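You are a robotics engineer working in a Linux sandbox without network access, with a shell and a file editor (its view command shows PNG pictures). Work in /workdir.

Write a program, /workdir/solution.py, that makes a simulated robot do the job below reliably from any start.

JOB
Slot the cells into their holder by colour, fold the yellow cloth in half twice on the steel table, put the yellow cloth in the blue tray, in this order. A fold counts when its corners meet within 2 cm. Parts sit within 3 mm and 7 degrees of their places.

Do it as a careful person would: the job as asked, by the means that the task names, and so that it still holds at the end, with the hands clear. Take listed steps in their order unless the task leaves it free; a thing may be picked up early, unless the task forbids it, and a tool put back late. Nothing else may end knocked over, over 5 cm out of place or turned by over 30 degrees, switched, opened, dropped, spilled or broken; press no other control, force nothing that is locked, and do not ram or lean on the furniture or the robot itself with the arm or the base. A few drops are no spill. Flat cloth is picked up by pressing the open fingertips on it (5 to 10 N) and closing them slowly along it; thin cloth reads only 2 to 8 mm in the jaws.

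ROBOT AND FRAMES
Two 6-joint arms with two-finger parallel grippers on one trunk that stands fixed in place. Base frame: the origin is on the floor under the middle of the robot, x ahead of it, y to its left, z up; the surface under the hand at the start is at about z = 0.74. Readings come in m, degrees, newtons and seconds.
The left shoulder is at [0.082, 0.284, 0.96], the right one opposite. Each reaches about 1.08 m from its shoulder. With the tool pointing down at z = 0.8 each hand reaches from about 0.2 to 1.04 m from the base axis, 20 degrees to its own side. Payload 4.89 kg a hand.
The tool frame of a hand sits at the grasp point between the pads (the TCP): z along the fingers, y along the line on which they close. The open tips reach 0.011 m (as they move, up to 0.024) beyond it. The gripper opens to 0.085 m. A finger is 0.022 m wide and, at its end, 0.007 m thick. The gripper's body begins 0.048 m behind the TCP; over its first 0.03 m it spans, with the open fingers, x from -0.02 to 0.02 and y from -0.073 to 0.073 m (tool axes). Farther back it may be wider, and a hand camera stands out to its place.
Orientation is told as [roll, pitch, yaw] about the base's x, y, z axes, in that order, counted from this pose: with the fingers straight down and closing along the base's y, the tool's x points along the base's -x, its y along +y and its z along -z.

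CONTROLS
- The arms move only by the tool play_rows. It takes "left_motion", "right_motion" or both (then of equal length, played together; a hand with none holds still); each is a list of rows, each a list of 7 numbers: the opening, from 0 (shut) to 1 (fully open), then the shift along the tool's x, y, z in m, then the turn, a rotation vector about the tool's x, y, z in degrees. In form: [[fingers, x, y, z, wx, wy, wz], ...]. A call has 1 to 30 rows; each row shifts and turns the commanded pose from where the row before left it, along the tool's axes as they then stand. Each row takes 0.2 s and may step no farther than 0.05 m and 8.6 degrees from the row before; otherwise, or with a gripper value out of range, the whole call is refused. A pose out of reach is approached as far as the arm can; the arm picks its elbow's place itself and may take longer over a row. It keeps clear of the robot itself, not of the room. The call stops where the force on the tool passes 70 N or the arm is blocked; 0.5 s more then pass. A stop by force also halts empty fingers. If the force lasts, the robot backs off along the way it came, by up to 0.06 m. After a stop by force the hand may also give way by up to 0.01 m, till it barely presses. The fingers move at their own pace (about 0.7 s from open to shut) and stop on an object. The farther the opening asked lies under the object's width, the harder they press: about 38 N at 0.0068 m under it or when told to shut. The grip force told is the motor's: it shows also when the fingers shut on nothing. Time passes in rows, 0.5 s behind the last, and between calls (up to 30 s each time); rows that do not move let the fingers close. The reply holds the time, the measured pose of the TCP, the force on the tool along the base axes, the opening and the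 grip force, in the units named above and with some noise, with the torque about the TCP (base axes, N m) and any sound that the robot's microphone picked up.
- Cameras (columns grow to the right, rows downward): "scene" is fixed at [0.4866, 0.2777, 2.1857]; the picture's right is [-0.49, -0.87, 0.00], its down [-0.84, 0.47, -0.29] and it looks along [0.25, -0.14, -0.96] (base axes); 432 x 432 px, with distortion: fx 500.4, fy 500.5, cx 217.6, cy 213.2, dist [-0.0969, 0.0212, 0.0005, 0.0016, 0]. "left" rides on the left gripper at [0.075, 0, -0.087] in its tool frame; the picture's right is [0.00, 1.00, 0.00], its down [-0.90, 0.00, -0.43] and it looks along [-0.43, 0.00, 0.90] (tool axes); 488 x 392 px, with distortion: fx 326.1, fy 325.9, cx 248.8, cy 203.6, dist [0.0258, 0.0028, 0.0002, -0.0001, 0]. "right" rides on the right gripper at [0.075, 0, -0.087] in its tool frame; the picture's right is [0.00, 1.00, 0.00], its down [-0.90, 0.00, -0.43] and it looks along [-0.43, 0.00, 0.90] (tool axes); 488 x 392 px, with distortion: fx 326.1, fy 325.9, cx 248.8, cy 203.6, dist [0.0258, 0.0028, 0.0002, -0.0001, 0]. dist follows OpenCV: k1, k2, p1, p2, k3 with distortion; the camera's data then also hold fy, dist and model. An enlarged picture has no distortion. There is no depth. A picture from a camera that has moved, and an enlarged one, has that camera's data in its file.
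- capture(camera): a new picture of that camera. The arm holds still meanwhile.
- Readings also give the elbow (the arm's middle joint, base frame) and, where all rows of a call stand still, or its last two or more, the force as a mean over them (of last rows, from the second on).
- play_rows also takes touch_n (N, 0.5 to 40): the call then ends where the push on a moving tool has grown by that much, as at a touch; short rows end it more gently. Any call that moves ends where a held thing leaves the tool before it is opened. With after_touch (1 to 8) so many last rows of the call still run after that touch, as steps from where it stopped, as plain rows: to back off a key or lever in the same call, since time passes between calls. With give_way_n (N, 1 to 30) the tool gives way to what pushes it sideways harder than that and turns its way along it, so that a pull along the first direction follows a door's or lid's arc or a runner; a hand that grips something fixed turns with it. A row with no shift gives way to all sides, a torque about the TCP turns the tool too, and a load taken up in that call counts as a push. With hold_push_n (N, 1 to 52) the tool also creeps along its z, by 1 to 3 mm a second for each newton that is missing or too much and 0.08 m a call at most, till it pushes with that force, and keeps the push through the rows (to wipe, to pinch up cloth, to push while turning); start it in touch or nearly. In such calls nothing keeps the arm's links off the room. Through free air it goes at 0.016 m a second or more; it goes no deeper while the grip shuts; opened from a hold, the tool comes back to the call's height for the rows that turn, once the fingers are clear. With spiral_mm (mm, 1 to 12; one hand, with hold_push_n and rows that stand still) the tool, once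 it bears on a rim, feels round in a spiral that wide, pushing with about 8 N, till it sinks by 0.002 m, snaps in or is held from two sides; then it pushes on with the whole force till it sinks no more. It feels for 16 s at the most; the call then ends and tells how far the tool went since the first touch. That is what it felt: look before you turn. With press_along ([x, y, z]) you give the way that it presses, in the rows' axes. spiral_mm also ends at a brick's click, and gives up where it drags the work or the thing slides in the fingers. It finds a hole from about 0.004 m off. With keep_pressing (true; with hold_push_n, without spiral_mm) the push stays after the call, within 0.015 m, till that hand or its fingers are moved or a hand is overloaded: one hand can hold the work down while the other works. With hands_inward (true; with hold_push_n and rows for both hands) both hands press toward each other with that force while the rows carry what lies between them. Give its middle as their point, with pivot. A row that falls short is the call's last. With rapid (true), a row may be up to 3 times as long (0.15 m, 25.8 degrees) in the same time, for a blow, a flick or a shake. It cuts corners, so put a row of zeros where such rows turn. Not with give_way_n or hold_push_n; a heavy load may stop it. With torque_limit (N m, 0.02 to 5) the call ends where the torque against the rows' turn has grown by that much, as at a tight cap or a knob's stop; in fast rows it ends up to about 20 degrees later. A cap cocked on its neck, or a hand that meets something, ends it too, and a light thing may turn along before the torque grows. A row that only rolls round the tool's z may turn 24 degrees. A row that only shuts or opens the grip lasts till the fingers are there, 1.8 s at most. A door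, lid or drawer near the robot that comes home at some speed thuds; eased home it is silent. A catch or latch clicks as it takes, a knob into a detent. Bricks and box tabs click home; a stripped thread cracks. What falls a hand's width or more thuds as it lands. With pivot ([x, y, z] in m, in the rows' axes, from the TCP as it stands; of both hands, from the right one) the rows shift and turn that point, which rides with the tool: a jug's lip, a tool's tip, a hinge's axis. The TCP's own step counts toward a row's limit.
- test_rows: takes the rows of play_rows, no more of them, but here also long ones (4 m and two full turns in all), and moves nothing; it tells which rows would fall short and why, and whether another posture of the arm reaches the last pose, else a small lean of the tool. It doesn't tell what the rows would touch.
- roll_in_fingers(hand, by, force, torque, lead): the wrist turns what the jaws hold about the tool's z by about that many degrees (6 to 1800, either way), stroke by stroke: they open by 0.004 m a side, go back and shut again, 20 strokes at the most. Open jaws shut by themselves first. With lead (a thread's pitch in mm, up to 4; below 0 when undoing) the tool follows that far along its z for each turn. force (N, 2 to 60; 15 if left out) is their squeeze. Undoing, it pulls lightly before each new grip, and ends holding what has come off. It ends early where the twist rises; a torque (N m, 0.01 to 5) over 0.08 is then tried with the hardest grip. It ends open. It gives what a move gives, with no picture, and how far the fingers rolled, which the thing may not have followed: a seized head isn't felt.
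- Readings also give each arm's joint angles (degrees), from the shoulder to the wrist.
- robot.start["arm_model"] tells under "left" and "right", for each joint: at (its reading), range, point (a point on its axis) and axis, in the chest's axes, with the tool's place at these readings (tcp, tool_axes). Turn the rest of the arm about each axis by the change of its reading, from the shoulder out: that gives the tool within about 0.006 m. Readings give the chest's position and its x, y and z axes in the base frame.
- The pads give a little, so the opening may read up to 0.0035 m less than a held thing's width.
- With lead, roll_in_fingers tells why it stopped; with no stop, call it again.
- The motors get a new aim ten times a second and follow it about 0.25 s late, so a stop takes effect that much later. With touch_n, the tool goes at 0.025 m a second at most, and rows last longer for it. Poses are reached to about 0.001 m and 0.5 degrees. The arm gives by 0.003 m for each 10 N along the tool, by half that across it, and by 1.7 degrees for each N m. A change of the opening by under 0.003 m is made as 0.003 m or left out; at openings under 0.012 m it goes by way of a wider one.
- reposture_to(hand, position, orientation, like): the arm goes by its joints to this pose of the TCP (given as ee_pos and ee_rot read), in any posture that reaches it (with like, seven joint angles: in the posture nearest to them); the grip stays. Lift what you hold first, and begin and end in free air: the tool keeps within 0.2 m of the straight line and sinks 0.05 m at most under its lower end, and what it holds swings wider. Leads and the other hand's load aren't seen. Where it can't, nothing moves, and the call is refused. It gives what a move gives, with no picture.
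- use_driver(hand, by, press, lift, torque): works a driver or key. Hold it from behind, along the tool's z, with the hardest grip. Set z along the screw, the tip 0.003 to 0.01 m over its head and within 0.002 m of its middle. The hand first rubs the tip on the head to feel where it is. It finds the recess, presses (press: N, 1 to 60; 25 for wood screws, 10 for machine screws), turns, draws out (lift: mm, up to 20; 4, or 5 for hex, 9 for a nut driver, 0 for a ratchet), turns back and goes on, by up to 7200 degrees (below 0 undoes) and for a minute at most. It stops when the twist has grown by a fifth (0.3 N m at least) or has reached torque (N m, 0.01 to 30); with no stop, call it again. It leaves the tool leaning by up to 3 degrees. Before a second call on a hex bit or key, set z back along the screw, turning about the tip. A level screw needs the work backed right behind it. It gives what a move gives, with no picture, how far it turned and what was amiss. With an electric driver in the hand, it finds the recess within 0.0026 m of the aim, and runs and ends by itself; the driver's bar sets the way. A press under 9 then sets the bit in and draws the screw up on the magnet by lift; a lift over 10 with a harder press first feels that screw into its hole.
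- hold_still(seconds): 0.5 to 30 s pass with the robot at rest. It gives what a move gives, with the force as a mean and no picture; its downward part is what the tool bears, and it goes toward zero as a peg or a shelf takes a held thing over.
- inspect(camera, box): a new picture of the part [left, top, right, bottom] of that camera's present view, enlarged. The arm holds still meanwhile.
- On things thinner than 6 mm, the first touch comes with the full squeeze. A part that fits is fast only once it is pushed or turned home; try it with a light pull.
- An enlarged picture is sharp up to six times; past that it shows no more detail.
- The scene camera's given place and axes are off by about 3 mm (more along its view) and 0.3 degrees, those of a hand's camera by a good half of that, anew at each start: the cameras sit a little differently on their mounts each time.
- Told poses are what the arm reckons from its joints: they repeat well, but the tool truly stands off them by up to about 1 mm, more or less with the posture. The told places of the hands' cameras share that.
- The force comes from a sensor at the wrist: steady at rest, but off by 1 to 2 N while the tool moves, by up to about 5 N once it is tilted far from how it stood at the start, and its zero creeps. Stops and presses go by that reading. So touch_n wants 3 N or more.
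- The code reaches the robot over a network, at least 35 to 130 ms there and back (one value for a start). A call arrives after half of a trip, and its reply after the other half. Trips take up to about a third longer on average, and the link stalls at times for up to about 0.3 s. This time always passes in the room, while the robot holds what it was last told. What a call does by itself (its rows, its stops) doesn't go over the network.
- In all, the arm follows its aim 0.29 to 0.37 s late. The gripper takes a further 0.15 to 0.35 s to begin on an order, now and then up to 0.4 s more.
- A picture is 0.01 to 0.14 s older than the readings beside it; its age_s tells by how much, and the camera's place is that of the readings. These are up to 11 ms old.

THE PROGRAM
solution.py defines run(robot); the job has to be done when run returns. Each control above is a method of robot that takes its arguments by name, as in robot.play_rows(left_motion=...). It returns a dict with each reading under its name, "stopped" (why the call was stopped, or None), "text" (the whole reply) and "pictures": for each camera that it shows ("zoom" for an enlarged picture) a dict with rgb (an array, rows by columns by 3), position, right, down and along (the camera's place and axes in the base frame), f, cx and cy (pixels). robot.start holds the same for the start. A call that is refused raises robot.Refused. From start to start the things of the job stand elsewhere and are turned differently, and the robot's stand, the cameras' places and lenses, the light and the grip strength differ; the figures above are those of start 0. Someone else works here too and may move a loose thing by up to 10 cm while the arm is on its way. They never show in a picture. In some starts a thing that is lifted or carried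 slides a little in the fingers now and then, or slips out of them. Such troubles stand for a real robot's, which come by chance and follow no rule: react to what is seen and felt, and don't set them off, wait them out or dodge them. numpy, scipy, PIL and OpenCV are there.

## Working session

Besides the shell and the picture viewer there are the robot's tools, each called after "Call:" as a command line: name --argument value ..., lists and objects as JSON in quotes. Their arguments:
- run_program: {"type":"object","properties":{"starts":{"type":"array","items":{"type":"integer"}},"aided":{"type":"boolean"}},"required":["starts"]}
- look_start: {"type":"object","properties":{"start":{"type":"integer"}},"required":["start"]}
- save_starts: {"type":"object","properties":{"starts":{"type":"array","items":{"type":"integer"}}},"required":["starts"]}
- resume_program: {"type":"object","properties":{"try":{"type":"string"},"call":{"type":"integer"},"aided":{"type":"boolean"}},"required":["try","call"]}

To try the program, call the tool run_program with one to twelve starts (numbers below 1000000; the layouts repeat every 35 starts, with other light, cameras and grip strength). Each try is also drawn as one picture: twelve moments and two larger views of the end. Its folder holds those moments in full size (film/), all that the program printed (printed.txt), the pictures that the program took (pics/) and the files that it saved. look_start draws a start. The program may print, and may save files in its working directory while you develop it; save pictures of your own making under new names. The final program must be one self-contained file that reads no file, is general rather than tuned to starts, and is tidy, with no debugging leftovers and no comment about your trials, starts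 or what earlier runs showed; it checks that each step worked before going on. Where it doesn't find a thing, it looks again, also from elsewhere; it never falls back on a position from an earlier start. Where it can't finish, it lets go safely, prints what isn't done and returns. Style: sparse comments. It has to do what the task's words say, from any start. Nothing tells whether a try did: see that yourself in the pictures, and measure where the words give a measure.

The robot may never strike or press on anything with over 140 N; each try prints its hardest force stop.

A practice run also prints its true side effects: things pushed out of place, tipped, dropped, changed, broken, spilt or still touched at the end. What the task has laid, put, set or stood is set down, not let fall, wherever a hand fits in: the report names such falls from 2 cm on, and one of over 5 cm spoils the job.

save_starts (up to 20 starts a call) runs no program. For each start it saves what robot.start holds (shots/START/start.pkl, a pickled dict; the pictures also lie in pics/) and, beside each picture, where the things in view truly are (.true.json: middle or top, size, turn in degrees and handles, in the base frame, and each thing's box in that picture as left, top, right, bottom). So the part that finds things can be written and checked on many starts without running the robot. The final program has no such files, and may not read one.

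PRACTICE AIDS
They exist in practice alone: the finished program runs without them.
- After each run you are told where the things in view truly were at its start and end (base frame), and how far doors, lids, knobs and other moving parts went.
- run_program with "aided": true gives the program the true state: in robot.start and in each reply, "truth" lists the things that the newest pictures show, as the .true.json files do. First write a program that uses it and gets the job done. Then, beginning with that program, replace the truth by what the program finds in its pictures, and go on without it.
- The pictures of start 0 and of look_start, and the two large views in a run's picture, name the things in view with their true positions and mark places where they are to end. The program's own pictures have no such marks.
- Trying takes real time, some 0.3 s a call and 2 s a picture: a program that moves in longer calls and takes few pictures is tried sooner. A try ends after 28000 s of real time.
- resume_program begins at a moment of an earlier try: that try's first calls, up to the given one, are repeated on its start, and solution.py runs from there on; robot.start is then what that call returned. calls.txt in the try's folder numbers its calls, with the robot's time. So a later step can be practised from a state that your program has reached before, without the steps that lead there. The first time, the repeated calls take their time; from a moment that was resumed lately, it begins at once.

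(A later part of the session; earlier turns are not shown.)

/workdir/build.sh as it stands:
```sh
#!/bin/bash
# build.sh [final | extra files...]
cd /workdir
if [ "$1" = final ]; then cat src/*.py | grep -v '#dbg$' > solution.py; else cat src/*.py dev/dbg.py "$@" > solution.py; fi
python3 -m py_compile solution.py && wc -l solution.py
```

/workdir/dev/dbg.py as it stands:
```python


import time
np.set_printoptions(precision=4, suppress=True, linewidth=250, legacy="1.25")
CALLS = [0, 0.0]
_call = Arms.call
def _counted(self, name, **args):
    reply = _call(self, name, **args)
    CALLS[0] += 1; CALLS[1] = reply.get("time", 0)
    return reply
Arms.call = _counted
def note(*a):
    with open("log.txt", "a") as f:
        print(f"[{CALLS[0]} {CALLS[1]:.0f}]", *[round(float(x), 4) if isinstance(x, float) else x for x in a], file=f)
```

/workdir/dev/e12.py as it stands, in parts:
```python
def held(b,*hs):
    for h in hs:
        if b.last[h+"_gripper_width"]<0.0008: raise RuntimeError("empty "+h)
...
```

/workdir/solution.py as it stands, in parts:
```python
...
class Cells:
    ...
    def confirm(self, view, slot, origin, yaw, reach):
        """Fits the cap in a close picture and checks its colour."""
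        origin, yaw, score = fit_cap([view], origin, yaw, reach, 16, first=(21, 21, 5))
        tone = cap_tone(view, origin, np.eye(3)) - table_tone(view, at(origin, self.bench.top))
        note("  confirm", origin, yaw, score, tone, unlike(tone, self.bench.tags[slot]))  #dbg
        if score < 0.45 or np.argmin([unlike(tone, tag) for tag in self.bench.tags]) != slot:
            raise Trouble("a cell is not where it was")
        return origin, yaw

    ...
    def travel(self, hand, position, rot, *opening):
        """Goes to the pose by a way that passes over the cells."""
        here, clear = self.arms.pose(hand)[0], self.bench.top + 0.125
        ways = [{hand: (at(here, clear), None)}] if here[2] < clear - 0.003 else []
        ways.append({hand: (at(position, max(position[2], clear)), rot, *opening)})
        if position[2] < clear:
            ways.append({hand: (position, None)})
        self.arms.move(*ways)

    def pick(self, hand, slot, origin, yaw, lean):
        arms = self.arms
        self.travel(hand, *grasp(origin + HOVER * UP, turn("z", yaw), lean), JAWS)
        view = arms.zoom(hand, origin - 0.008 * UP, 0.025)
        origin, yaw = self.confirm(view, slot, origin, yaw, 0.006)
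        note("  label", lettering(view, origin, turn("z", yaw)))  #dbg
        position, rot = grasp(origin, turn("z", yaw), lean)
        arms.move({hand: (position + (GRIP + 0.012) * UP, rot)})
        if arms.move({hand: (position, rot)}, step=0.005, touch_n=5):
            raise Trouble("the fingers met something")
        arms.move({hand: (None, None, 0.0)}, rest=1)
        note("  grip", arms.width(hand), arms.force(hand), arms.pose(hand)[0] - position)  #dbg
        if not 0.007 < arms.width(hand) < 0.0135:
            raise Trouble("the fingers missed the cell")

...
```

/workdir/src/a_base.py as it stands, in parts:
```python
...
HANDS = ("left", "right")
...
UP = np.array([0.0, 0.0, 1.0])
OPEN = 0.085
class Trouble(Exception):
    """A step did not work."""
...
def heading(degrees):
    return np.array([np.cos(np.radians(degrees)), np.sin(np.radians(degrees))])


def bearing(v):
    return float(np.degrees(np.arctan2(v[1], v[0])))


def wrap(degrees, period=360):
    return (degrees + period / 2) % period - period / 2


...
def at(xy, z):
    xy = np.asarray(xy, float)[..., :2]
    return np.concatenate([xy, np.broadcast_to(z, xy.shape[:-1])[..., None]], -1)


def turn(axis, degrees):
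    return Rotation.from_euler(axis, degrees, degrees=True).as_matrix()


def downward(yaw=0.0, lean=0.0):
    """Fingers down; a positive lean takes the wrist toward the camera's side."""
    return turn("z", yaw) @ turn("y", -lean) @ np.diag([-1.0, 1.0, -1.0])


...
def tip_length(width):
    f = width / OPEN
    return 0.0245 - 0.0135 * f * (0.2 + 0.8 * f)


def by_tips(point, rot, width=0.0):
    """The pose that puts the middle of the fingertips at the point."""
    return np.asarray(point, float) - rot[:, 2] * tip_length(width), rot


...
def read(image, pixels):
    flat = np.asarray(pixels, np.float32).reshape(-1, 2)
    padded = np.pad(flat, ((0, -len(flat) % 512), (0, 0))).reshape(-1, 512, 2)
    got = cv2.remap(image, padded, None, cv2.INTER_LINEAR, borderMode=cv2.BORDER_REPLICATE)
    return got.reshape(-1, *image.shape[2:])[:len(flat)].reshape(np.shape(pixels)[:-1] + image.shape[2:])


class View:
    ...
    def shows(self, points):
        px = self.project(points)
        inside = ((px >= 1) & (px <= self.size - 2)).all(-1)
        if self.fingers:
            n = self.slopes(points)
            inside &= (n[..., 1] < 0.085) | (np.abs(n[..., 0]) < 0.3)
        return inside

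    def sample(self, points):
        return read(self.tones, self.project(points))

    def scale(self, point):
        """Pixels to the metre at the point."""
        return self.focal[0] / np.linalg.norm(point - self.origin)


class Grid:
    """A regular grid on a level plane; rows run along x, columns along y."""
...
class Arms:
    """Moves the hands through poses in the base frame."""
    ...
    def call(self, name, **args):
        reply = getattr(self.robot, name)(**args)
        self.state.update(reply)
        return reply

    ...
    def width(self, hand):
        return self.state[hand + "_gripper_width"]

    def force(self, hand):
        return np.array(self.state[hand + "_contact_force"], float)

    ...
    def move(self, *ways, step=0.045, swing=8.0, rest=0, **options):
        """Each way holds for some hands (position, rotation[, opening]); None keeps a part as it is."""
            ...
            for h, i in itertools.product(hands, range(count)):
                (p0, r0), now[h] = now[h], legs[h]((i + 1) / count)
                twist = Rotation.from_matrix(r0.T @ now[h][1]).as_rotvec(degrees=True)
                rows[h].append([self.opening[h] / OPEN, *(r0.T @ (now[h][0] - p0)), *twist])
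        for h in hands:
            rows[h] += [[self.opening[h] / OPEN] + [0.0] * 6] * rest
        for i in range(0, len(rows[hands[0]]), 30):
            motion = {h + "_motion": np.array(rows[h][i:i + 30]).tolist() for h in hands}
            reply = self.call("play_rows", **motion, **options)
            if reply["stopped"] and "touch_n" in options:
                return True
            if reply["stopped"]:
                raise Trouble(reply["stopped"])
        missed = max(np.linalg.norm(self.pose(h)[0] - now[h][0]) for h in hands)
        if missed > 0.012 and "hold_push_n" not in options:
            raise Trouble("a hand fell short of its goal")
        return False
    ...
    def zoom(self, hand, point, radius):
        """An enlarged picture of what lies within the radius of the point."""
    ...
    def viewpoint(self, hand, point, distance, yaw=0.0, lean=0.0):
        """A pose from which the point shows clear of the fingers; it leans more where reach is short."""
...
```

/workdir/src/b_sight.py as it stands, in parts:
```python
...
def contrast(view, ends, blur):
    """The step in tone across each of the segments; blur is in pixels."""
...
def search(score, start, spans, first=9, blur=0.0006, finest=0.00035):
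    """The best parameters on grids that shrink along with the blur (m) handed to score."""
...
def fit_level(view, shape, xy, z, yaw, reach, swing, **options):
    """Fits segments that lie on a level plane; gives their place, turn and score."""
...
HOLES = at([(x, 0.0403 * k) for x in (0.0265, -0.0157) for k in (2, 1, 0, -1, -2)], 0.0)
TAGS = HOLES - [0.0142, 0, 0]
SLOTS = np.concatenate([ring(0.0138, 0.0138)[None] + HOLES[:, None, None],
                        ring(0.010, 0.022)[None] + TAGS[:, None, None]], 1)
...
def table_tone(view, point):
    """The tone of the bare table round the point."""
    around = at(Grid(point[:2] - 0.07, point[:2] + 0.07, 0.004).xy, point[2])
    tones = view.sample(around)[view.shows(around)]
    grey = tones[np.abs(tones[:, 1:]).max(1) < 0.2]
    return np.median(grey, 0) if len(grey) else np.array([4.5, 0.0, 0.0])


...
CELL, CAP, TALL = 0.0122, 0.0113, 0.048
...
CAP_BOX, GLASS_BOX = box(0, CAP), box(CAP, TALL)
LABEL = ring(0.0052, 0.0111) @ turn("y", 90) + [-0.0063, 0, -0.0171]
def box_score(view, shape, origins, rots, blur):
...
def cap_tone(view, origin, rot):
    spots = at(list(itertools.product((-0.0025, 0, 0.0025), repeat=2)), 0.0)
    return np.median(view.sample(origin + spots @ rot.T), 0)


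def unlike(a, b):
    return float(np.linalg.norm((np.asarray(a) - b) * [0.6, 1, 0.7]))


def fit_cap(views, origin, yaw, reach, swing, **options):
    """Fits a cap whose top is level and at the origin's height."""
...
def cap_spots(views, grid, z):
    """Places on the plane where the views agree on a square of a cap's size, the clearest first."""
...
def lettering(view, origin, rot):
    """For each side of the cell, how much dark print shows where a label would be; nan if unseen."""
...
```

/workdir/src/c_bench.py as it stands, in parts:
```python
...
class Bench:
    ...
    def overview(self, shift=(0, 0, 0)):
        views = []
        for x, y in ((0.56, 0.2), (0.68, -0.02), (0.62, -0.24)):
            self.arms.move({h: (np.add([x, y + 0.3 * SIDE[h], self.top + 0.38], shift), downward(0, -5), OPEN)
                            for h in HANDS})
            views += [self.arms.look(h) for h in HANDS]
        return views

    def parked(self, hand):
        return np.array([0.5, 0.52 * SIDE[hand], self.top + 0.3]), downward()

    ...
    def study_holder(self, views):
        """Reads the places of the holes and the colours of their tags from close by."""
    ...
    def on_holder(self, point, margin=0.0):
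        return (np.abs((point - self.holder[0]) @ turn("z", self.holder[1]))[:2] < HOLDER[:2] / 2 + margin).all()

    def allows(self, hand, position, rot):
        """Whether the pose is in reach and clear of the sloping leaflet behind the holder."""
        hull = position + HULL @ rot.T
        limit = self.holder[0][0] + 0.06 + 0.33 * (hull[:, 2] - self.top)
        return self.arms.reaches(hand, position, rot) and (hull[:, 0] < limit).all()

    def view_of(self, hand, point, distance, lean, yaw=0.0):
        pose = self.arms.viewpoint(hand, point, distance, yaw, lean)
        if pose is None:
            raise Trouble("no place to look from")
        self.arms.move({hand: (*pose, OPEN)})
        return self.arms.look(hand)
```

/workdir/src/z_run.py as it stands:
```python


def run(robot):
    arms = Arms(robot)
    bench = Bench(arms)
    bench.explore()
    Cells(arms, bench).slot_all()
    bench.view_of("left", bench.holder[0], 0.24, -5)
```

View /workdir/view/a.png

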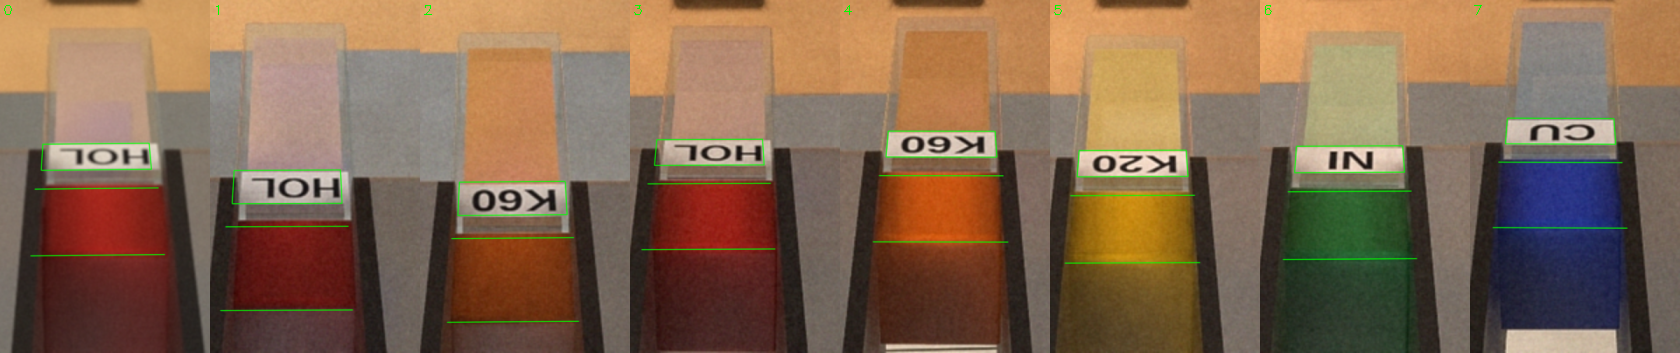

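```bash
cd /workdir; cat >> src/b_sight.py <<'E'


def body_side(view, origin, yaw):
    """For a lying cell, how well its glass fits in each of the four ways that it may point."""
    rots = turn("z", yaw + 90 * np.arange(4)[:, None]) @ turn("y", -90)
    return box_score(view, GLASS_BOX, origin - CELL / 2 * UP + CAP / 2 * rots[:, :, 2], rots, 0.0004)


def between_fingers(view, position, rot):
    """How far along the tool's y the picture shows the middle of the jaws."""
    y = np.arange(-200, 201) * 0.0001
    face = np.array([[(0.011, v, z) for v in y] for z in np.linspace(0.012, 0.021, 10)])
    slope = ndimage.gaussian_filter1d(view.sample(position + face @ rot.T)[..., 0].mean(0), 2, order=1)
    middles, out = np.arange(170, 231), np.arange(72, 150)
    return y[middles[np.argmin([slope[m + out] @ slope[m - out] for m in middles])]]


def fit_label(view, origin, rot, way, reach):
    """How far along the way the held cell's label shows from where it should be."""
    shape = np.concatenate([LABEL, CAP_BOX[0][[0, 2]]]) @ rot.T

    def score(trials, blur):
        return contrast(view, shape + (origin + trials * way)[:, None, None], blur * view.scale(origin)).mean(-1)

    best, value = search(score, [0.0], [reach], first=61, blur=0.0002, finest=0.00015)
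    return best[0], value
E
cat > src/d_cells.py <<'E'


# ---------------------------------------------------------------- slotting the cells

JAWS = 0.022
GRIP = 0.013
HOVER = 0.06
LEANS = range(0, 36, 5)


class Cell:
    """The middle of the cap's upper face, and the hand's yaw that has the camera on the label's
    side or, if the cell lies, at the cap's end."""

    def __init__(self, origin, yaw, lying=False):
        self.origin, self.yaw, self.lying = origin, yaw, lying

    def turned(self, degrees):
        return Cell(self.origin, self.yaw + degrees, self.lying)

    def tips(self):
        if self.lying:
            return self.origin + at(heading(self.yaw) * (GRIP - CAP / 2), -0.0045)
        return self.origin - GRIP * UP

    def grasp(self, lean, rise=0.0):
        return by_tips(self.tips() + rise * UP, downward(self.yaw, lean), CELL)

    def footprint(self):
        along = np.linspace(0, TALL - CAP, 5) * self.lying
        return self.origin[:2] + along[:, None] * heading(self.yaw)


class Cells:
    def __init__(self, arms, bench):
        self.arms, self.bench = arms, bench
        self.seen, self.missing = {}, list(range(len(HOLES)))
        self.held = None

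    def slot_all(self):
        for _ in range(3):
            for slot in list(self.missing):
                self.slot(slot)
            self.check()
            if not self.missing:
                return
        raise Trouble(f"{len(self.missing)} of the cells are not in their holes")

    def slot(self, slot):
        troubles = 0
        for _ in range(8):
            try:
                if slot not in self.seen:
                    self.survey()
                if slot not in self.seen or self.advance(slot):
                    return
            except Trouble as trouble:
                print("Trying a cell again:", trouble)
                note("TROUBLE", slot, trouble)  #dbg
                self.let_go()
                self.seen.pop(slot, None)
                troubles += 1
                if troubles == 3:
                    return

    def advance(self, slot):
        """Slots the cell or, where no one grip serves for that, sets it down in a better way."""
        cell = self.examine(slot)
        goal = Cell(self.bench.hole(slot) + 0.03 * UP, self.bench.holder[1])
        direct = [lean for lean in LEANS if self.can("left", cell, lean) and self.can("left", goal, lean)]
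        note("slot", slot, cell.origin, cell.yaw, cell.lying, direct[:1], self.room(slot, cell))  #dbg
        if direct and not cell.lying and self.room(slot, cell) > 0:
            self.pick("left", slot, cell, direct[0], labelled=True)
            self.insert(slot, direct[0])
            self.missing.remove(slot)
            return True
        turns = (0, 180) if cell.lying else (0, 90, 180, 270)
        grips = [(hand, k, lean) for hand in HANDS for lean in LEANS for k in turns if self.can(hand, cell.turned(k), lean)]
        if not grips:
            raise Trouble("a cell is out of reach")
        upright = [g for g in grips if g[1:] == (0, 30)] if cell.lying else []
        hand, k, lean = max(upright or grips, key=lambda g: min(0, self.room(slot, cell.turned(g[1]))))
        self.pick(hand, slot, cell.turned(k), lean)
        if upright:
            self.held = hand, False, lean - 90
            self.seen[slot] = self.put_down((150, -150, 130, -130))
        else:
            self.seen[slot] = self.put_down((k, k - 30, k + 30, k - 60, k + 60)).turned(-k)
        if hand == "right":
            self.travel(hand, *self.bench.parked(hand))
        return False

    def can(self, hand, cell, lean):
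        return all(self.bench.allows(hand, *cell.grasp(lean, rise)) for rise in (0, HOVER))

    def others(self, slot=None):
        return np.vstack([[9.0, 9.0]] + [cell.footprint() for s, cell in self.seen.items() if s != slot])

    def room(self, slot, cell):
        """The gap between the open fingers and the nearest other cell."""
        near = np.abs((self.others(slot) - cell.tips()[:2]) @ turn("z", cell.yaw)[:2, :2])
        return np.linalg.norm(np.maximum(near - [0.011, JAWS / 2 + 0.007], 0), axis=1).min() - 0.009

    def survey(self):
        """Finds the cells that are not yet slotted and tells them apart by the tags' colours."""
        bench, views = self.bench, []
        middle = bench.holder[0]
        for x, ys in ((bench.edge + 0.1, (0.27, 0.09, -0.09, -0.27)), (middle[0] - 0.04, (-0.27, -0.09, 0.09, 0.27))):
            views += [bench.view_of("left", np.array([x, middle[1] + y, bench.top]), 0.36, -10) for y in ys]
        grid = Grid((bench.edge - 0.01, middle[1] - 0.42), (middle[0] + 0.08, middle[1] + 0.42), 0.0015)
        self.seen = {}
        for height in (TALL, CELL):
            wanted = [slot for slot in self.missing if slot not in self.seen]
            if wanted:
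                self.seen.update(self.match(views, grid, height, wanted))

    def match(self, views, grid, height, wanted):
        bench, cells, costs = self.bench, [], []
        spots = [s for s in cap_spots(views, grid, bench.top + height) if not bench.on_holder(s[0], 0.003)]
        for origin, yaw, clarity in spots[:30]:
            near = [v for v in views if v.shows(origin)]
            origin, yaw, score = fit_cap(near, origin, yaw, 0.002, 15, first=5)
            tone = np.median([cap_tone(v, origin, np.eye(3)) - table_tone(v, at(origin, bench.top)) for v in near], 0)
            cells.append(Cell(origin, yaw, height < TALL))
            costs.append([min(unlike(tone, bench.tags[slot]) - 0.5 * clarity + 0.55, 0) for slot in wanted])
        pairs = zip(*linear_sum_assignment(np.reshape(costs, (len(cells), len(wanted)))))
        pairs = list(pairs); note("match", height, [(wanted[j], *cells[i].origin[:2].round(3), round(costs[i][j], 2)) for i, j in pairs])  #dbg
        return {wanted[j]: cells[i] for i, j in pairs if costs[i][j] < 0}

    def confirm(self, view, slot, cell):
        """Fits the cap in a close picture and checks its colour."""
        origin, yaw, score = fit_cap([view], cell.origin, cell.yaw, 0.007, 16, first=(21, 21, 5))
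        tone = cap_tone(view, origin, np.eye(3)) - table_tone(view, at(origin, self.bench.top))
        note("  confirm", origin, yaw, score, tone, unlike(tone, self.bench.tags[slot]))  #dbg
        if score < 0.45 or np.argmin([unlike(tone, tag) for tag in self.bench.tags]) != slot:
            raise Trouble("it is not where it was")
        return Cell(origin, yaw, cell.lying)

    def examine(self, slot):
        """Looks at two sides at a time till it is plain where the label or the glass points."""
        cell = self.seen[slot]
        toward = bearing(cell.origin[:2] - [0.06, 0.3])
        aside = wrap(cell.yaw + 45 - toward, 90)
        marks, glass = np.full(4, np.nan), np.zeros(4)
        for angle in (toward + aside, toward + aside - np.copysign(90, aside)):
            pose = self.arms.viewpoint("left", at(cell.origin, self.bench.top + 0.035), 0.185, angle, 15)
            if pose is None:
                continue
            self.travel("left", *pose, JAWS)
            view = self.arms.zoom("left", cell.origin - 0.01 * UP, 0.055 if cell.lying else 0.03)
            cell = self.confirm(view, slot, cell)
            marks = np.fmax(marks, lettering(view, cell.origin, turn("z", cell.yaw)))
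            glass += body_side(view, cell.origin, cell.yaw)
            if not cell.lying and np.nan_to_num(marks).max() > 0.06:
                break
        note("  marks", marks, glass)  #dbg
        self.seen[slot] = cell.turned(90 * np.argmax(glass if cell.lying else np.nan_to_num(marks, nan=0.035)))
        return self.seen[slot]

    def travel(self, hand, position, rot, *opening):
        """Goes to the pose by a way that passes over the cells."""
        here, clear = self.arms.pose(hand)[0], self.bench.top + 0.125
        ways = [{hand: (at(here, clear), None)}] if here[2] < clear - 0.003 else []
        ways.append({hand: (at(position, max(position[2], clear)), rot, *opening)})
        if position[2] < clear:
            ways.append({hand: (position, None)})
        self.arms.move(*ways)

    def pick(self, hand, slot, cell, lean, labelled=False):
        arms = self.arms
        if hand == "right":
            self.travel("left", *self.bench.parked("left"))
        self.travel(hand, *cell.grasp(lean, HOVER), JAWS)
        view = arms.zoom(hand, cell.origin - 0.008 * UP, 0.025)
        cell = self.confirm(view, slot, cell)
        note("  label", lettering(view, cell.origin, turn("z", cell.yaw)))  #dbg
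        if labelled and not lettering(view, cell.origin, turn("z", cell.yaw))[0] > 0.04:
            raise Trouble("its label is on another side")
        position, rot = cell.grasp(lean)
        arms.move({hand: cell.grasp(lean, GRIP + 0.012)})
        arms.move({hand: (position, rot)}, step=0.005, touch_n=5)
        if arms.pose(hand)[0][2] > position[2] + 0.004:
            raise Trouble("the fingers met something")
        arms.move({hand: (None, None, 0.0)}, rest=1)
        note("  grip", arms.width(hand), arms.force(hand), (arms.pose(hand)[0] - position) @ turn("z", cell.yaw), Rotation.from_matrix(rot.T @ arms.pose(hand)[1]).as_rotvec(degrees=True))  #dbg
        if not 0.008 < arms.width(hand) < 0.014:
            raise Trouble("the fingers missed it")
        self.held = hand, cell.lying, lean
        del self.seen[slot]

    def put_down(self, yaws):
        """Sets the held cell on a free spot near the table's edge."""
        arms, bench = self.arms, self.bench
        hand, lying, lean = self.held
        y = bench.holder[0][1] + (0 if hand == "left" else -0.1)
        spots = Grid((bench.edge + 0.05, y - 0.08), (bench.edge + (0.07 if lean < 0 else 0.12), y + 0.2), 0.01).xy.reshape(-1, 2)
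        gaps = np.linalg.norm(spots[:, None] - self.others(), axis=-1).min(1)
        order = np.argsort(0.01 * np.abs(spots[:, 1] - y) - np.minimum(gaps, 0.12))
        choices = (Cell(at(spot, bench.top + (CELL if lying else TALL)), yaw, lying) for spot in spots[order] for yaw in yaws)
        cell = next((c for c in choices if self.can(hand, c, lean)), None)
        if cell is None:
            raise Trouble("there is no place to set it down")
        self.travel(hand, *cell.grasp(lean, 0.014))
        touched = arms.move({hand: cell.grasp(lean, -0.012)}, step=0.003, touch_n=3.5)
        note("  put", touched, cell.origin, cell.yaw, lean, arms.pose(hand)[0] - cell.grasp(lean)[0])  #dbg
        if not touched or arms.width(hand) < 0.005:
            raise Trouble("it has left the fingers")
        self.release(hand)
        return cell

    def release(self, hand):
        self.held = None
        self.arms.move({hand: (None, None, JAWS)}, rest=2)
        self.arms.move({hand: (self.arms.pose(hand)[0] + 0.03 * UP, None)}, step=0.015)

    def let_go(self):
        if self.held and self.arms.width(self.held[0]) > 0.005:
            try:
                self.put_down((0, 30, -30, 150, -150))
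            except Trouble:
                pass
        self.held = None
        for hand in HANDS:
            if self.arms.pose(hand)[0][2] < self.bench.top + 0.12:
                self.release(hand)
        self.travel("right", *self.bench.parked("right"), OPEN)

    def aim(self, slot, lean):
        """From above the hole, sees both it and the held cell; gives the pose in which they meet."""
        arms, bench = self.arms, self.bench
        hole, yaw = bench.hole(slot), bench.holder[1]
        self.travel("left", *Cell(hole + (TALL + 0.03) * UP, yaw).grasp(lean))
        position, rot = arms.pose("left")
        if arms.width("left") < 0.005:
            raise Trouble("it has left the fingers")
        view = arms.zoom("left", hole + 0.036 * UP, 0.038)
        xy, _, score = fit_level(view, SLOTS[slot] - HOLES[slot], hole, hole[2], yaw, 0.005, 0, first=21)
        tag = cap_tone(view, at(xy, hole[2]) + turn("z", yaw) @ (TAGS[slot] - HOLES[slot]), np.eye(3))
        note("  hole", xy - hole[:2], score, unlike(tag * [0, 1, 1], bench.tags[slot] * [0, 1, 1]))  #dbg
        if score < 0.65 or unlike(tag * [0, 1, 1], bench.tags[slot] * [0, 1, 1]) > 0.45:
            return None
        upright = rot @ downward(0, lean).T
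        origin = position + rot @ [0, between_fingers(view, position, rot), tip_length(CELL)] + GRIP * upright[:, 2]
        shift, firm = fit_label(view, origin, upright, upright[:, 0], 0.006)
        way = upright[:, 0]
        note("  held", between_fingers(view, position, rot), shift, firm, arms.width("left"))  #dbg
        if abs(shift) > 0.0025:
            way = upright[:, 2]
            shift, firm = fit_label(view, origin, upright, way, 0.011)
            note("  SLID", shift, firm)  #dbg
        foot = origin + shift * way - TALL * upright[:, 2]
        return at(xy, hole[2]), (foot - position) @ rot

    def insert(self, slot, lean):
        arms, bench = self.arms, self.bench
        found = self.aim(slot, lean)
        if found is None:
            self.put_down((0, 30, -30))
            bench.study_holder(bench.overview())
            raise Trouble("the holder has moved")
        hole, foot = found
        rot = downward(bench.holder[1], lean)

        def depth():
            position, now = arms.pose("left")
            return hole[2] - (position + now @ foot)[2]

        def miss():  #dbg
            position, now = arms.pose("left"); return (position + now @ foot - hole) * 1000  #dbg
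        arms.move({"left": (hole + 0.008 * UP - rot @ foot, rot)}, step=0.02)
        note("  near", miss())  #dbg
        arms.move({"left": (hole + 0.004 * UP - rot @ foot, rot)})
        note("  nearer", miss())  #dbg
        touched = arms.move({"left": (hole - 0.024 * UP - rot @ foot, rot)}, step=0.004, touch_n=5)
        note("  insert", touched, miss(), arms.force("left"))  #dbg
        if depth() < 0.014:
            reply = arms.call("play_rows", left_motion=[[0.0] * 7] * 3, hold_push_n=8, spiral_mm=3, press_along=(-UP @ rot).tolist())
            note("  SPIRAL", miss(), arms.force("left"), reply["stopped"], [l for l in reply["text"].split("\n") if not l.startswith(("left_", "right_", "time", "chest"))])  #dbg
        if depth() < 0.012 or arms.width("left") < 0.005:
            raise Trouble("it missed its hole")
        self.release("left")

    def check(self):
        """Looks whether each hole has the cap of its colour standing over it."""
        bench = self.bench
        self.missing = []
        for slots in ((0, 1, 5, 6), (2, 3, 4, 7, 8, 9)):
            tops = [bench.hole(slot) + 0.03 * UP for slot in slots]
            view = bench.view_of("left", np.mean(tops, 0), 0.2, -10)
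            table = table_tone(view, at(bench.holder[0] - [0.06, 0, 0], bench.top))
            for slot, top in zip(slots, tops):
                origin, _, score = fit_cap([view], top, bench.holder[1], 0.004, 5, first=(13, 13, 3))
                tone = cap_tone(view, origin, np.eye(3)) - table
                note("  check", slot, origin - top, score, unlike(tone, bench.tags[slot]))  #dbg
                if score < 0.5 or np.argmin([unlike(tone, tag) for tag in bench.tags]) != slot:
                    self.missing.append(slot)
E
sed -i 's/CALLS\[1\] = reply.get("time", 0)/CALLS[1] = reply.get("time", CALLS[1])/' dev/dbg.py
python3 - <<'E'
s=open('/workdir/src/z_run.py').read().replace('    bench.view_of("left", bench.holder[0], 0.24, -5)\n','')
open('/workdir/src/z_run.py','w').write(s)
E
./build.sh
```

```text
923 solution.py
```

Call:
run_program --starts '[3,26,12,19]'

```text
start 3: the program ran to its end; ended at 342 s after 208 calls; force stops 0; side effects: none; picture: runs/020_start3/film.png
truly, at the start (base frame, m): red reference cell middle [0.843, 0.384, 0.764], turned 149.0 degrees; orange reference cell middle [0.708, 0.18, 0.764], turned 61.0 degrees; yellow reference cell middle [0.843, -0.005, 0.764], turned 94.0 degrees; green reference cell middle [0.668, 0.222, 0.764], turned 102.0 degrees; blue reference cell middle [0.711, 0.052, 0.764], turned 117.0 degrees; purple reference cell middle [0.829, 0.172, 0.764], turned -167.0 degrees; pink reference cell middle [0.757, 0.104, 0.764], turned 64.0 degrees; white reference cell middle [0.765, 0.287, 0.764], turned -21.0 degrees; grey reference cell middle [0.805, 0.107, 0.764], turned -85.0 degrees; black reference cell middle [0.757, 0.226, 0.764], turned -89.0 degrees;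 yellow cloth middle [0.87, -0.147, 0.756], its own corners [[0.876, -0.113, 0.741], [0.947, -0.179, 0.741], [0.89, -0.246, 0.741], [0.739, -0.064, 0.741]], 31% lying open; steel table top [1.024, -0.11, 0.74], turned -90.0 degrees; cel tray top [0.84, -0.45, 0.744], turned -90.0 degrees; wooden cell holder middle [0.91, 0.2, 0.753], turned -90.0 degrees; blue tray middle [0.84, -0.45, 0.751], turned -90.0 degrees
truly, at the end (base frame, m): red reference cell middle [0.934, 0.279, 0.772], turned -90.0 degrees; orange reference cell middle [0.934, 0.24, 0.772], turned -90.0 degrees; yellow reference cell middle [0.935, 0.199, 0.772], turned -91.0 degrees; green reference cell middle [0.934, 0.159, 0.772], turned -91.0 degrees; blue reference cell middle [0.934, 0.119, 0.772], turned -90.0 degrees; purple reference cell middle [0.893, 0.279, 0.772], turned -90.0 degrees; pink reference cell middle [0.892, 0.239, 0.772], turned -90.0 degrees; white reference cell middle [0.892, 0.2, 0.772], turned -90.0 degrees; grey reference cell middle [0.892, 0.159, 0.772], turned -90.0 degrees; black reference cell middle [0.892, 0.119, 0.772], turned -90.0 degrees; yellow cloth middle [0.87, -0.147, 0.756], its own corners [[0.876, -0.113, 0.741], [0.947, -0.179, 0.741], [0.89, -0.246, 0.741], [0.739, -0.064, 0.741]], 31% lying open; steel table top [1.024, -0.11, 0.74], turned -90.0 degrees; cel tray top [0.84, -0.45, 0.744], turned -90.0 degrees; wooden cell holder middle [0.909, 0.199, 0.753], turned -90.0 degrees; leaflet middle [1.112, 0.187, 0.873], turned -94.0 degrees

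start 26: the program ran to its end; ended at 787 s after 444 calls; force stops 0; side effects: none; picture: runs/020_start26/film.png
truly, at the start (base frame, m): red reference cell middle [0.752, 0.298, 0.764], turned -136.0 degrees; orange reference cell middle [0.745, 0.129, 0.764], turned -144.0 degrees; yellow reference cell middle [0.941, -0.058, 0.764], turned 61.0 degrees; green reference cell middle [0.796, 0.399, 0.764], turned 165.0 degrees; blue reference cell middle [0.735, 0.169, 0.764], turned -109.0 degrees; purple reference cell middle [0.911, 0.372, 0.764], turned -43.0 degrees; pink reference cell middle [0.857, 0.092, 0.764], turned 176.0 degrees; white reference cell middle [0.754, 0.225, 0.764], turned 130.0 degrees; grey reference cell middle [0.796, 0.115, 0.764], turned -8.0 degrees; black reference cell middle [0.88, 0.276, 0.764], turned -67.0 degrees; yellow cloth middle [0.861, -0.142, 0.758], its own corners [[0.888, -0.112, 0.741], [0.899, -0.214, 0.741], [0.809, -0.242, 0.741], [0.793, -0.014, 0.741]], 30% lying open; steel table top [1.074, -0.11, 0.74], turned -90.0 degrees; cel tray top [0.89, -0.45, 0.744], turned -90.0 degrees; wooden cell holder middle [0.96, 0.2, 0.753], turned -90.0 degrees
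truly, at the end (base frame, m): red reference cell middle [0.981, 0.277, 0.772], turned -91.0 degrees; orange reference cell middle [0.981, 0.237, 0.772], turned -91.0 degrees; yellow reference cell middle [0.98, 0.196, 0.772], turned -91.0 degrees; green reference cell middle [0.98, 0.156, 0.772], turned -91.0 degrees; blue reference cell middle [0.979, 0.117, 0.772], turned -91.0 degrees; purple reference cell middle [0.938, 0.278, 0.772], turned -90.0 degrees; pink reference cell middle [0.938, 0.237, 0.772], turned -90.0 degrees; white reference cell middle [0.938, 0.197, 0.772], turned -91.0 degrees; grey reference cell middle [0.937, 0.157, 0.772], turned -90.0 degrees; black reference cell middle [0.937, 0.117, 0.772], turned -91.0 degrees; yellow cloth middle [0.861, -0.142, 0.758], its own corners [[0.888, -0.112, 0.741], [0.899, -0.214, 0.741], [0.809, -0.242, 0.741], [0.793, -0.014, 0.741]], 30% lying open; steel table top [1.074, -0.11, 0.74], turned -90.0 degrees; cel tray top [0.89, -0.45, 0.744], turned -90.0 degrees; wooden cell holder middle [0.954, 0.197, 0.753], turned -91.0 degrees; leaflet middle [1.263, 0.217, 0.873], turned -71.0 degrees
Trying a cell again: the holder has moved
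Trying a cell again: it is not where it was
Trying a cell again: it is not where it was
Trying a cell again: it is not where it was
Trying a cell again: it is not where it was
Trying a cell again: it is not where it was
Trying a cell again: it is not where it was
Trying a cell again: it is not where it was
Trying a cell again: it is not where it was

start 12: the program ran to its end; ended at 309 s after 188 calls; force stops 0; side effects: none; picture: runs/020_start12/film.png
truly, at the start (base frame, m): red reference cell middle [0.848, 0.458, 0.764], turned 156.0 degrees; orange reference cell middle [0.654, 0.31, 0.764], turned 15.0 degrees; yellow reference cell middle [0.773, 0.029, 0.764], turned -69.0 degrees; green reference cell middle [0.609, 0.336, 0.764], turned -179.0 degrees; blue reference cell middle [0.702, 0.152, 0.764], turned 9.0 degrees; purple reference cell middle [0.717, 0.259, 0.764], turned -8.0 degrees; pink reference cell middle [0.742, 0.174, 0.764], turned -180.0 degrees; white reference cell middle [0.783, 0.315, 0.764], turned 4.0 degrees; grey reference cell middle [0.724, 0.063, 0.764], turned 0.0 degrees; black reference cell middle [0.648, 0.179, 0.764], turned 94.0 degrees; yellow cloth middle [0.755, -0.093, 0.758], its own corners [[0.784, -0.052, 0.741], [0.815, -0.165, 0.741], [0.724, -0.21, 0.741], [0.669, 0.032, 0.741]], 34% lying open; steel table top [0.974, -0.06, 0.74], turned -90.0 degrees; cel tray top [0.79, -0.4, 0.744], turned -90.0 degrees; wooden cell holder middle [0.86, 0.25, 0.753], turned -90.0 degrees
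truly, at the end (base frame, m): red reference cell middle [0.89, 0.329, 0.772], turned -90.0 degrees; orange reference cell middle [0.89, 0.289, 0.772], turned -90.0 degrees; yellow reference cell middle [0.89, 0.248, 0.772], turned -90.0 degrees; green reference cell middle [0.889, 0.207, 0.772], turned -91.0 degrees; blue reference cell middle [0.889, 0.168, 0.772], turned -90.0 degrees; purple reference cell middle [0.847, 0.328, 0.772], turned -90.0 degrees; pink reference cell middle [0.847, 0.288, 0.772], turned -90.0 degrees; white reference cell middle [0.847, 0.248, 0.772], turned -90.0 degrees; grey reference cell middle [0.847, 0.208, 0.772], turned -91.0 degrees; black reference cell middle [0.846, 0.169, 0.772], turned -90.0 degrees; yellow cloth middle [0.755, -0.093, 0.758], its own corners [[0.784, -0.052, 0.741], [0.815, -0.165, 0.741], [0.724, -0.21, 0.741], [0.669, 0.032, 0.741]], 34% lying open; steel table top [0.974, -0.06, 0.74], turned -90.0 degrees; cel tray top [0.79, -0.4, 0.744], turned -90.0 degrees; wooden cell holder middle [0.863, 0.248, 0.753], turned -90.0 degrees; leaflet middle [1.067, 0.143, 0.873], turned -88.0 degrees; blue tray middle [0.79, -0.4, 0.751], turned -90.0 degrees

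start 19: the program crashed; ended at 649 s after 385 calls; force stops 0; side effects: none; picture: runs/020_start19/film.png
truly, at the start (base frame, m): red reference cell middle [0.812, 0.363, 0.764], turned -156.0 degrees; orange reference cell middle [0.839, 0.21, 0.764], turned 10.0 degrees; yellow reference cell middle [0.775, 0.148, 0.764], turned -51.0 degrees; green reference cell middle [0.845, 0.51, 0.764], turned -9.0 degrees; blue reference cell middle [0.757, 0.196, 0.764], turned -138.0 degrees; purple reference cell middle [0.858, 0.31, 0.764], turned -67.0 degrees; pink reference cell middle [0.897, 0.217, 0.764], turned 96.0 degrees; white reference cell middle [0.859, 0.426, 0.764], turned 129.0 degrees; grey reference cell middle [0.717, 0.173, 0.764], turned 7.0 degrees; black reference cell middle [0.877, 0.392, 0.764], turned 28.0 degrees; yellow cloth middle [0.867, -0.021, 0.758], its own corners [[0.86, 0.028, 0.741], [0.952, -0.048, 0.741], [0.918, -0.104, 0.741], [0.71, 0.005, 0.741]], 31% lying open; steel table top [1.074, 0.04, 0.74], turned -90.0 degrees; cel tray top [0.89, -0.3, 0.744], turned -90.0 degrees; wooden cell holder middle [0.96, 0.35, 0.753], turned -90.0 degrees
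truly, at the end (base frame, m): red reference cell middle [0.987, 0.429, 0.772], turned -90.0 degrees; orange reference cell middle [0.986, 0.389, 0.772], turned -90.0 degrees; yellow reference cell middle [0.986, 0.349, 0.772], turned -90.0 degrees; green reference cell middle [0.986, 0.309, 0.772], turned -91.0 degrees; blue reference cell middle [0.986, 0.269, 0.772], turned -90.0 degrees; purple reference cell middle [0.944, 0.429, 0.772], turned -90.0 degrees; pink reference cell middle [0.944, 0.389, 0.772], turned -90.0 degrees; white reference cell middle [0.859, 0.426, 0.764], turned 129.0 degrees; grey reference cell middle [0.943, 0.31, 0.772], turned -90.0 degrees; black reference cell middle [0.943, 0.27, 0.772], turned -90.0 degrees; yellow cloth middle [0.867, -0.021, 0.758], its own corners [[0.86, 0.028, 0.741], [0.952, -0.048, 0.741], [0.918, -0.104, 0.741], [0.71, 0.005, 0.741]], 31% lying open; steel table top [1.074, 0.04, 0.74], turned -90.0 degrees; cel tray top [0.89, -0.3, 0.744], turned -90.0 degrees; wooden cell holder middle [0.96, 0.35, 0.753], turned -90.0 degrees; leaflet middle [1.275, 0.207, 0.873], turned -91.0 degrees
Trying a cell again: it is not where it was
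Trying a cell again: it is not where it was
Trying a cell again: it is not where it was
Trying a cell again: it is not where it was
Trying a cell again: it is not where it was
Trying a cell again: it is not where it was
Trying a cell again: it is not where it was
Trying a cell again: it is not where it was
Trying a cell again: it is not where it was
Traceback (most recent call last):
  File "solution.py", line 909, in run
    Cells(arms, bench).slot_all()
    ~~~~~~~~~~~~~~~~~~~~~~~~~~~^^
  File "solution.py", line 653, in slot_all
    raise Trouble(f"{len(self.missing)} of the cells are not in their holes")
<run_path>.Trouble: 1 of the cells are not in their holes
```

```bash
cd /workdir; grep -h "grip\|hole \|held\|near\|insert\|SPIRAL\|SLID" runs/020_start3/log.txt | cut -c1-250 | head -28; for s in 3 12 26 19; do echo $s $(grep -c SPIRAL runs/020_start$s/log.txt) $(grep -c SLID runs/020_start$s/log.txt); done; grep -B2 TROUBLE runs/020_start26/log.txt | cut -c1-200 | head -16;  grep -B2 TROUBLE runs/020_start19/log.txt | cut -c1-200 | head -4
```

```text
[39 67]   grip 0.0123 [ 0.2 -0.4  0.9] [-0.0002 -0.0001 -0.0009] [ 0.3003 -0.1996  0.1594]
[41 71]   hole [-0.0004 -0.0003] 0.892 0.0909
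[41 71]   held 0.001 0.0011 0.7509 0.0123
[42 73]   near [0.7421 0.7526 8.21  ]
[43 74]   nearer [ 0.3629 -0.2672  4.1122]
[44 76]   insert True [ -0.0455  -0.056  -18.9881] [-0.2  0.   1.1]
[55 96]   grip 0.0123 [-0.6 -0.1  0.6] [-0.0004  0.0004 -0.0007] [ 0.      0.     -0.0575]
[57 101]   hole [-0.0007  0.0001] 0.8629 0.1561
[57 101]   held 0.0009 0.0022 0.7686 0.0123
[58 103]   near [-0.9737  0.271   8.6027]
[59 104]   nearer [ 0.6375 -0.529   3.4181]
[60 106]   insert True [  0.0375   0.371  -18.3819] [0.2 0.1 1. ]
[71 129]   grip 0.0123 [-0.4  0.1  0.7] [ 0.0009  0.0007 -0.0005] [-0.3999 -0.2001  0.0418]
[82 149]   grip 0.0123 [-0.3  0.7  0. ] [-0.0001  0.0004  0.0003] [-0.0051  0.3    -0.0603]
[84 152]   hole [-0.0005  0.0002] 0.8755 0.1349
[84 152]   held 0.0005 0.0005 0.7606 0.0123
[85 154]   near [-0.3772  0.013   7.3989]
[86 155]   nearer [ 0.22   -0.1731  4.3043]
[87 157]   insert True [  0.4296   0.1037 -17.691 ] [ 0.1 -0.4  1.6]
[98 177]   grip 0.0127 [-0.7 -0.5  1. ] [ 0.0006  0.0001 -0.0005] [ 0.1764  0.2995 -0.2786]
[100 183]   hole [-0.0005  0.0005] 0.9052 0.0469
[100 183]   held 0.0007 0.0009 0.7533 0.0123
[101 184]   near [-0.1363  0.4469  8.0972]
[102 185]   nearer [ 0.3637 -0.2531  3.5972]
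[103 187]   insert True [  0.0703  -0.8763 -18.5012] [ 0.1 -0.2  1.1]
[114 203]   grip 0.0127 [-0.7 -0.3  1.1] [ 0.     -0.     -0.0003] [-0.1095  0.     -0.0541]
[116 208]   hole [-0.0002  0.0002] 0.9041 0.0154
[116 208]   held 0.0008 0.0016 0.7221 0.0123
3 0 0
12 2 0
26 4 1
19 2 0
[115 233]   put True [0.716  0.3386 0.7875] 0 20 [ 0.0002 -0.0005  0.0003]
[128 250] holder [0.9519 0.1974] -0.7273 0.781
[128 250] TROUBLE 4 the holder has moved
--
[191 348] slot 7 [0.754  0.2231 0.7875] 220.4479 False [5] 0.087
[193 355]   confirm [0.7547 0.2247 0.7875] 221.3761 0.7688 [0.5317 0.0288 0.058 ] 0.1868
[193 355] TROUBLE 7 it is not where it was
--
[216 393] slot 7 [0.7539 0.2246 0.7875] 218.5849 False [5] 0.0886
[218 395]   confirm [0.7547 0.2247 0.7875] 221.1959 0.7734 [0.5367 0.0322 0.0617] 0.185
[218 395] TROUBLE 7 it is not where it was
--
[241 433] slot 7 [0.7541 0.2227 0.7875] 221.7898 False [5] 0.0866
[243 440]   confirm [0.7546 0.2248 0.7875] 220.8616 0.7727 [0.546  0.0329 0.0617] 0.1797
[243 440] TROUBLE 7 it is not where it was
--
[137 232] slot 7 [0.859  0.4277 0.7873] 219.72 False [0] 0.0132
[139 239]   confirm [0.8587 0.4255 0.7873] 220.4889 0.7189 [0.5454 0.031  0.0605] 0.2052
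[139 239] TROUBLE 7 it is not where it was
--
```

```bash
cd /workdir; grep -h -B6 "SPIRAL" runs/020_start{12,26,19}/log.txt | grep -v "near \|^--\|grip" | cut -c1-330; cat > dev/t1.py <<'E'

def run(robot):
    a=Arms(robot); rng=np.random.default_rng(0)
    a.move({"left":([0.8,0.25,0.9],downward(),0.02)},rest=4)
    c=a.pose("left")[0].copy(); out=[]
    def step(d,n=1,rest=0,**k):
        nonlocal c
        t=np.array(d)@downward()/n
        a.call("play_rows",left_motion=[[0.25,*t,0,0,0]]*n+[[0.25,0,0,0,0,0,0]]*rest,**k); c=c+d
        out.append(f"{d} {n} {rest} {((a.pose('left')[0]-c)*1e3).round(1)} {a.state['left_ee_rot']}")
    step([0,0,0]); step([0.08,0.05,0],3); step([0,0,0]); step([0,0,0],1,4); step([0,0,-0.022],2); step([0,0,0]); step([0,0,-0.004]); step([0,0,-0.008],2,touch_n=5)
    step([0.0005,0,0]); step([0.0005,0,0]); step([-0.0005,0,0]);step([-0.0005,0,0]); step([0,0.0005,0]); step([0,0.0005,0]); step([0,-0.0005,0]); step([0,-0.0005,0])
    step([-0.1,-0.1,0.03],4,2); step([0,0,-0.022],2,2); step([0,0,-0.004]);  step([0.1,0.15,0.03],5,0); step([0,0,-0.022],2,0); step([0,0,-0.004])
    print("\n".join(out))
E
./build.sh dev/t1.py
```

```text
[87 138]   hole [-0.0003  0.0004] 0.9071 0.0496
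[87 138]   held -0.0006 -0.0015 0.7582 0.0125
[89 140]   nearer [0.3033 0.0754 4.8233]
[90 142]   insert True [ 0.2033  0.0754 -1.2767] [0.  0.3 0.2]
[91 160]   SPIRAL [  1.4219  -2.4925 -17.1034] [2.8 3.6 7.1] None ["left joints allow a turn about the tool's z of: [180.0, -170.0]", 'the left tool went since the first touch: [0.0006, -0.003, 0.0]']
[132 221]   hole [ 0.0022 -0.0022] 0.8124 0.077
[132 221]   held -0.0007 -0.0009 0.7265 0.0125
[134 223]   nearer [0.9463 0.1906 4.4034]
[135 224]   insert True [0.7437 0.2877 0.9053] [-0.5 -0.1  1.5]
[136 228]   SPIRAL [ -0.0655  -0.414  -16.0895] [-0.2  0.7  1.9] stopped in row 3 (left hand): it sank and bears again, or is held from two sides; the commanded pose is now the measured one ["left joints allow a turn about the tool's z of: [170.0, -170.0]", 'the left tool went since the first touch: [-0.0004, -0.0003, -0.017]', 
[39 71]   hole [-0.0002 -0.0004] 0.8899 0.0755
[39 71]   held -0.0004 0.0016 0.6796 0.0123
[41 73]   nearer [-0.5161 -0.0329  4.3442]
[42 75]   insert True [-0.9161 -0.2329 -1.0558] [-0.8 -0.3  1.1]
[43 80]   SPIRAL [  0.0946   1.4167 -19.1844] [-0.3 -0.7  0.5] stopped in row 3 (left hand): it sank and bears again, or is held from two sides; the commanded pose is now the measured one ["left joints allow a turn about the tool's z of: [170.0, -170.0]", 'the left tool went since the first touch: [0.0005, 0.0017, -0.0179]', 'st
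[54 96]   hole [-0.0015  0.0005] 0.8622 0.0899
[54 96]   held -0.0008 0.0012 0.754 0.0123
[56 99]   nearer [ 0.3595 -0.3491  3.8933]
[57 100]   insert True [ 0.6592  0.1627 -3.1177] [-0.1 -0.4 -1.1]
[58 119]   SPIRAL [ -2.0476  -1.6228 -18.7754] [ 2.7 -3.7  7.2] None ["left joints allow a turn about the tool's z of: [170.0, -170.0]", 'the left tool went since the first touch: [-0.003, -0.0014, 0.0]']
[98 190]   hole [-0.0034  0.0003] 0.8962 0.057
[98 190]   held -0.0003 0.0025 0.6717 0.0123
[100 192]   nearer [-0.381   0.3238  3.9236]
[101 194]   insert True [ 0.5222  0.3199 -2.5299] [-1.1 -0.8 -0.8]
[102 212]   SPIRAL [ -2.1896  -1.8915 -18.5599] [ 0.5 -4.2  6.5] None ["left joints allow a turn about the tool's z of: [180.0, -160.0]", 'the left tool went since the first touch: [-0.0028, -0.0018, -0.0001]']
[434 757]   hole [-0.0009  0.0003] 0.8664 0.0401
[434 757]   held -0.0001 0.0025 0.6052 0.0123
[434 757]   SLID 0.0026 0.61
[436 760]   nearer [-0.1029 -0.8785  3.972 ]
[437 761]   insert True [0.1971 0.2215 0.572 ] [ 0.4 -1.6  0. ]
[438 779]   SPIRAL [  1.4934  -2.4072 -16.0028] [2.8 2.4 7.2] None ["left joints allow a turn about the tool's z of: [180.0, -170.0]", 'the left tool went since the first touch: [0.0011, -0.0029, 0.0]']
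[97 152]   hole [-0.0002  0.0005] 0.9098 0.0351
[97 152]   held -0.0018 0.0011 0.6819 0.0123
[99 155]   nearer [-0.3624  0.2695  3.9859]
[100 156]   insert True [-0.1624 -0.2305 -1.9141] [-0.2 -0.1 -0.7]
[101 174]   SPIRAL [  1.1474  -2.4113 -18.5945] [0.7 3.5 6.3] None ["left joints allow a turn about the tool's z of: [170.0, -170.0]", 'the left tool went since the first touch: [0.0014, -0.0025, 0.0]']
[217 367]   hole [-0.0006  0.0018] 0.9107 0.0303
[217 367]   held -0.0014 0.0002 0.6044 0.0123
[219 370]   nearer [0.0474 0.0905 3.71  ]
[220 371]   insert True [-0.3526  0.0905  0.11  ] [0.1 0.  1. ]
[221 378]   SPIRAL [  0.3391  -2.9095 -17.6904] [0.  0.2 1.4] stopped in row 3 (left hand): it sank and bears again, or is held from two sides; the commanded pose is now the measured one ["left joints allow a turn about the tool's z of: [170.0, -170.0]", 'the left tool went since the first touch: [0.001, -0.0027, -0.0179]', 'sto
937 solution.py
```

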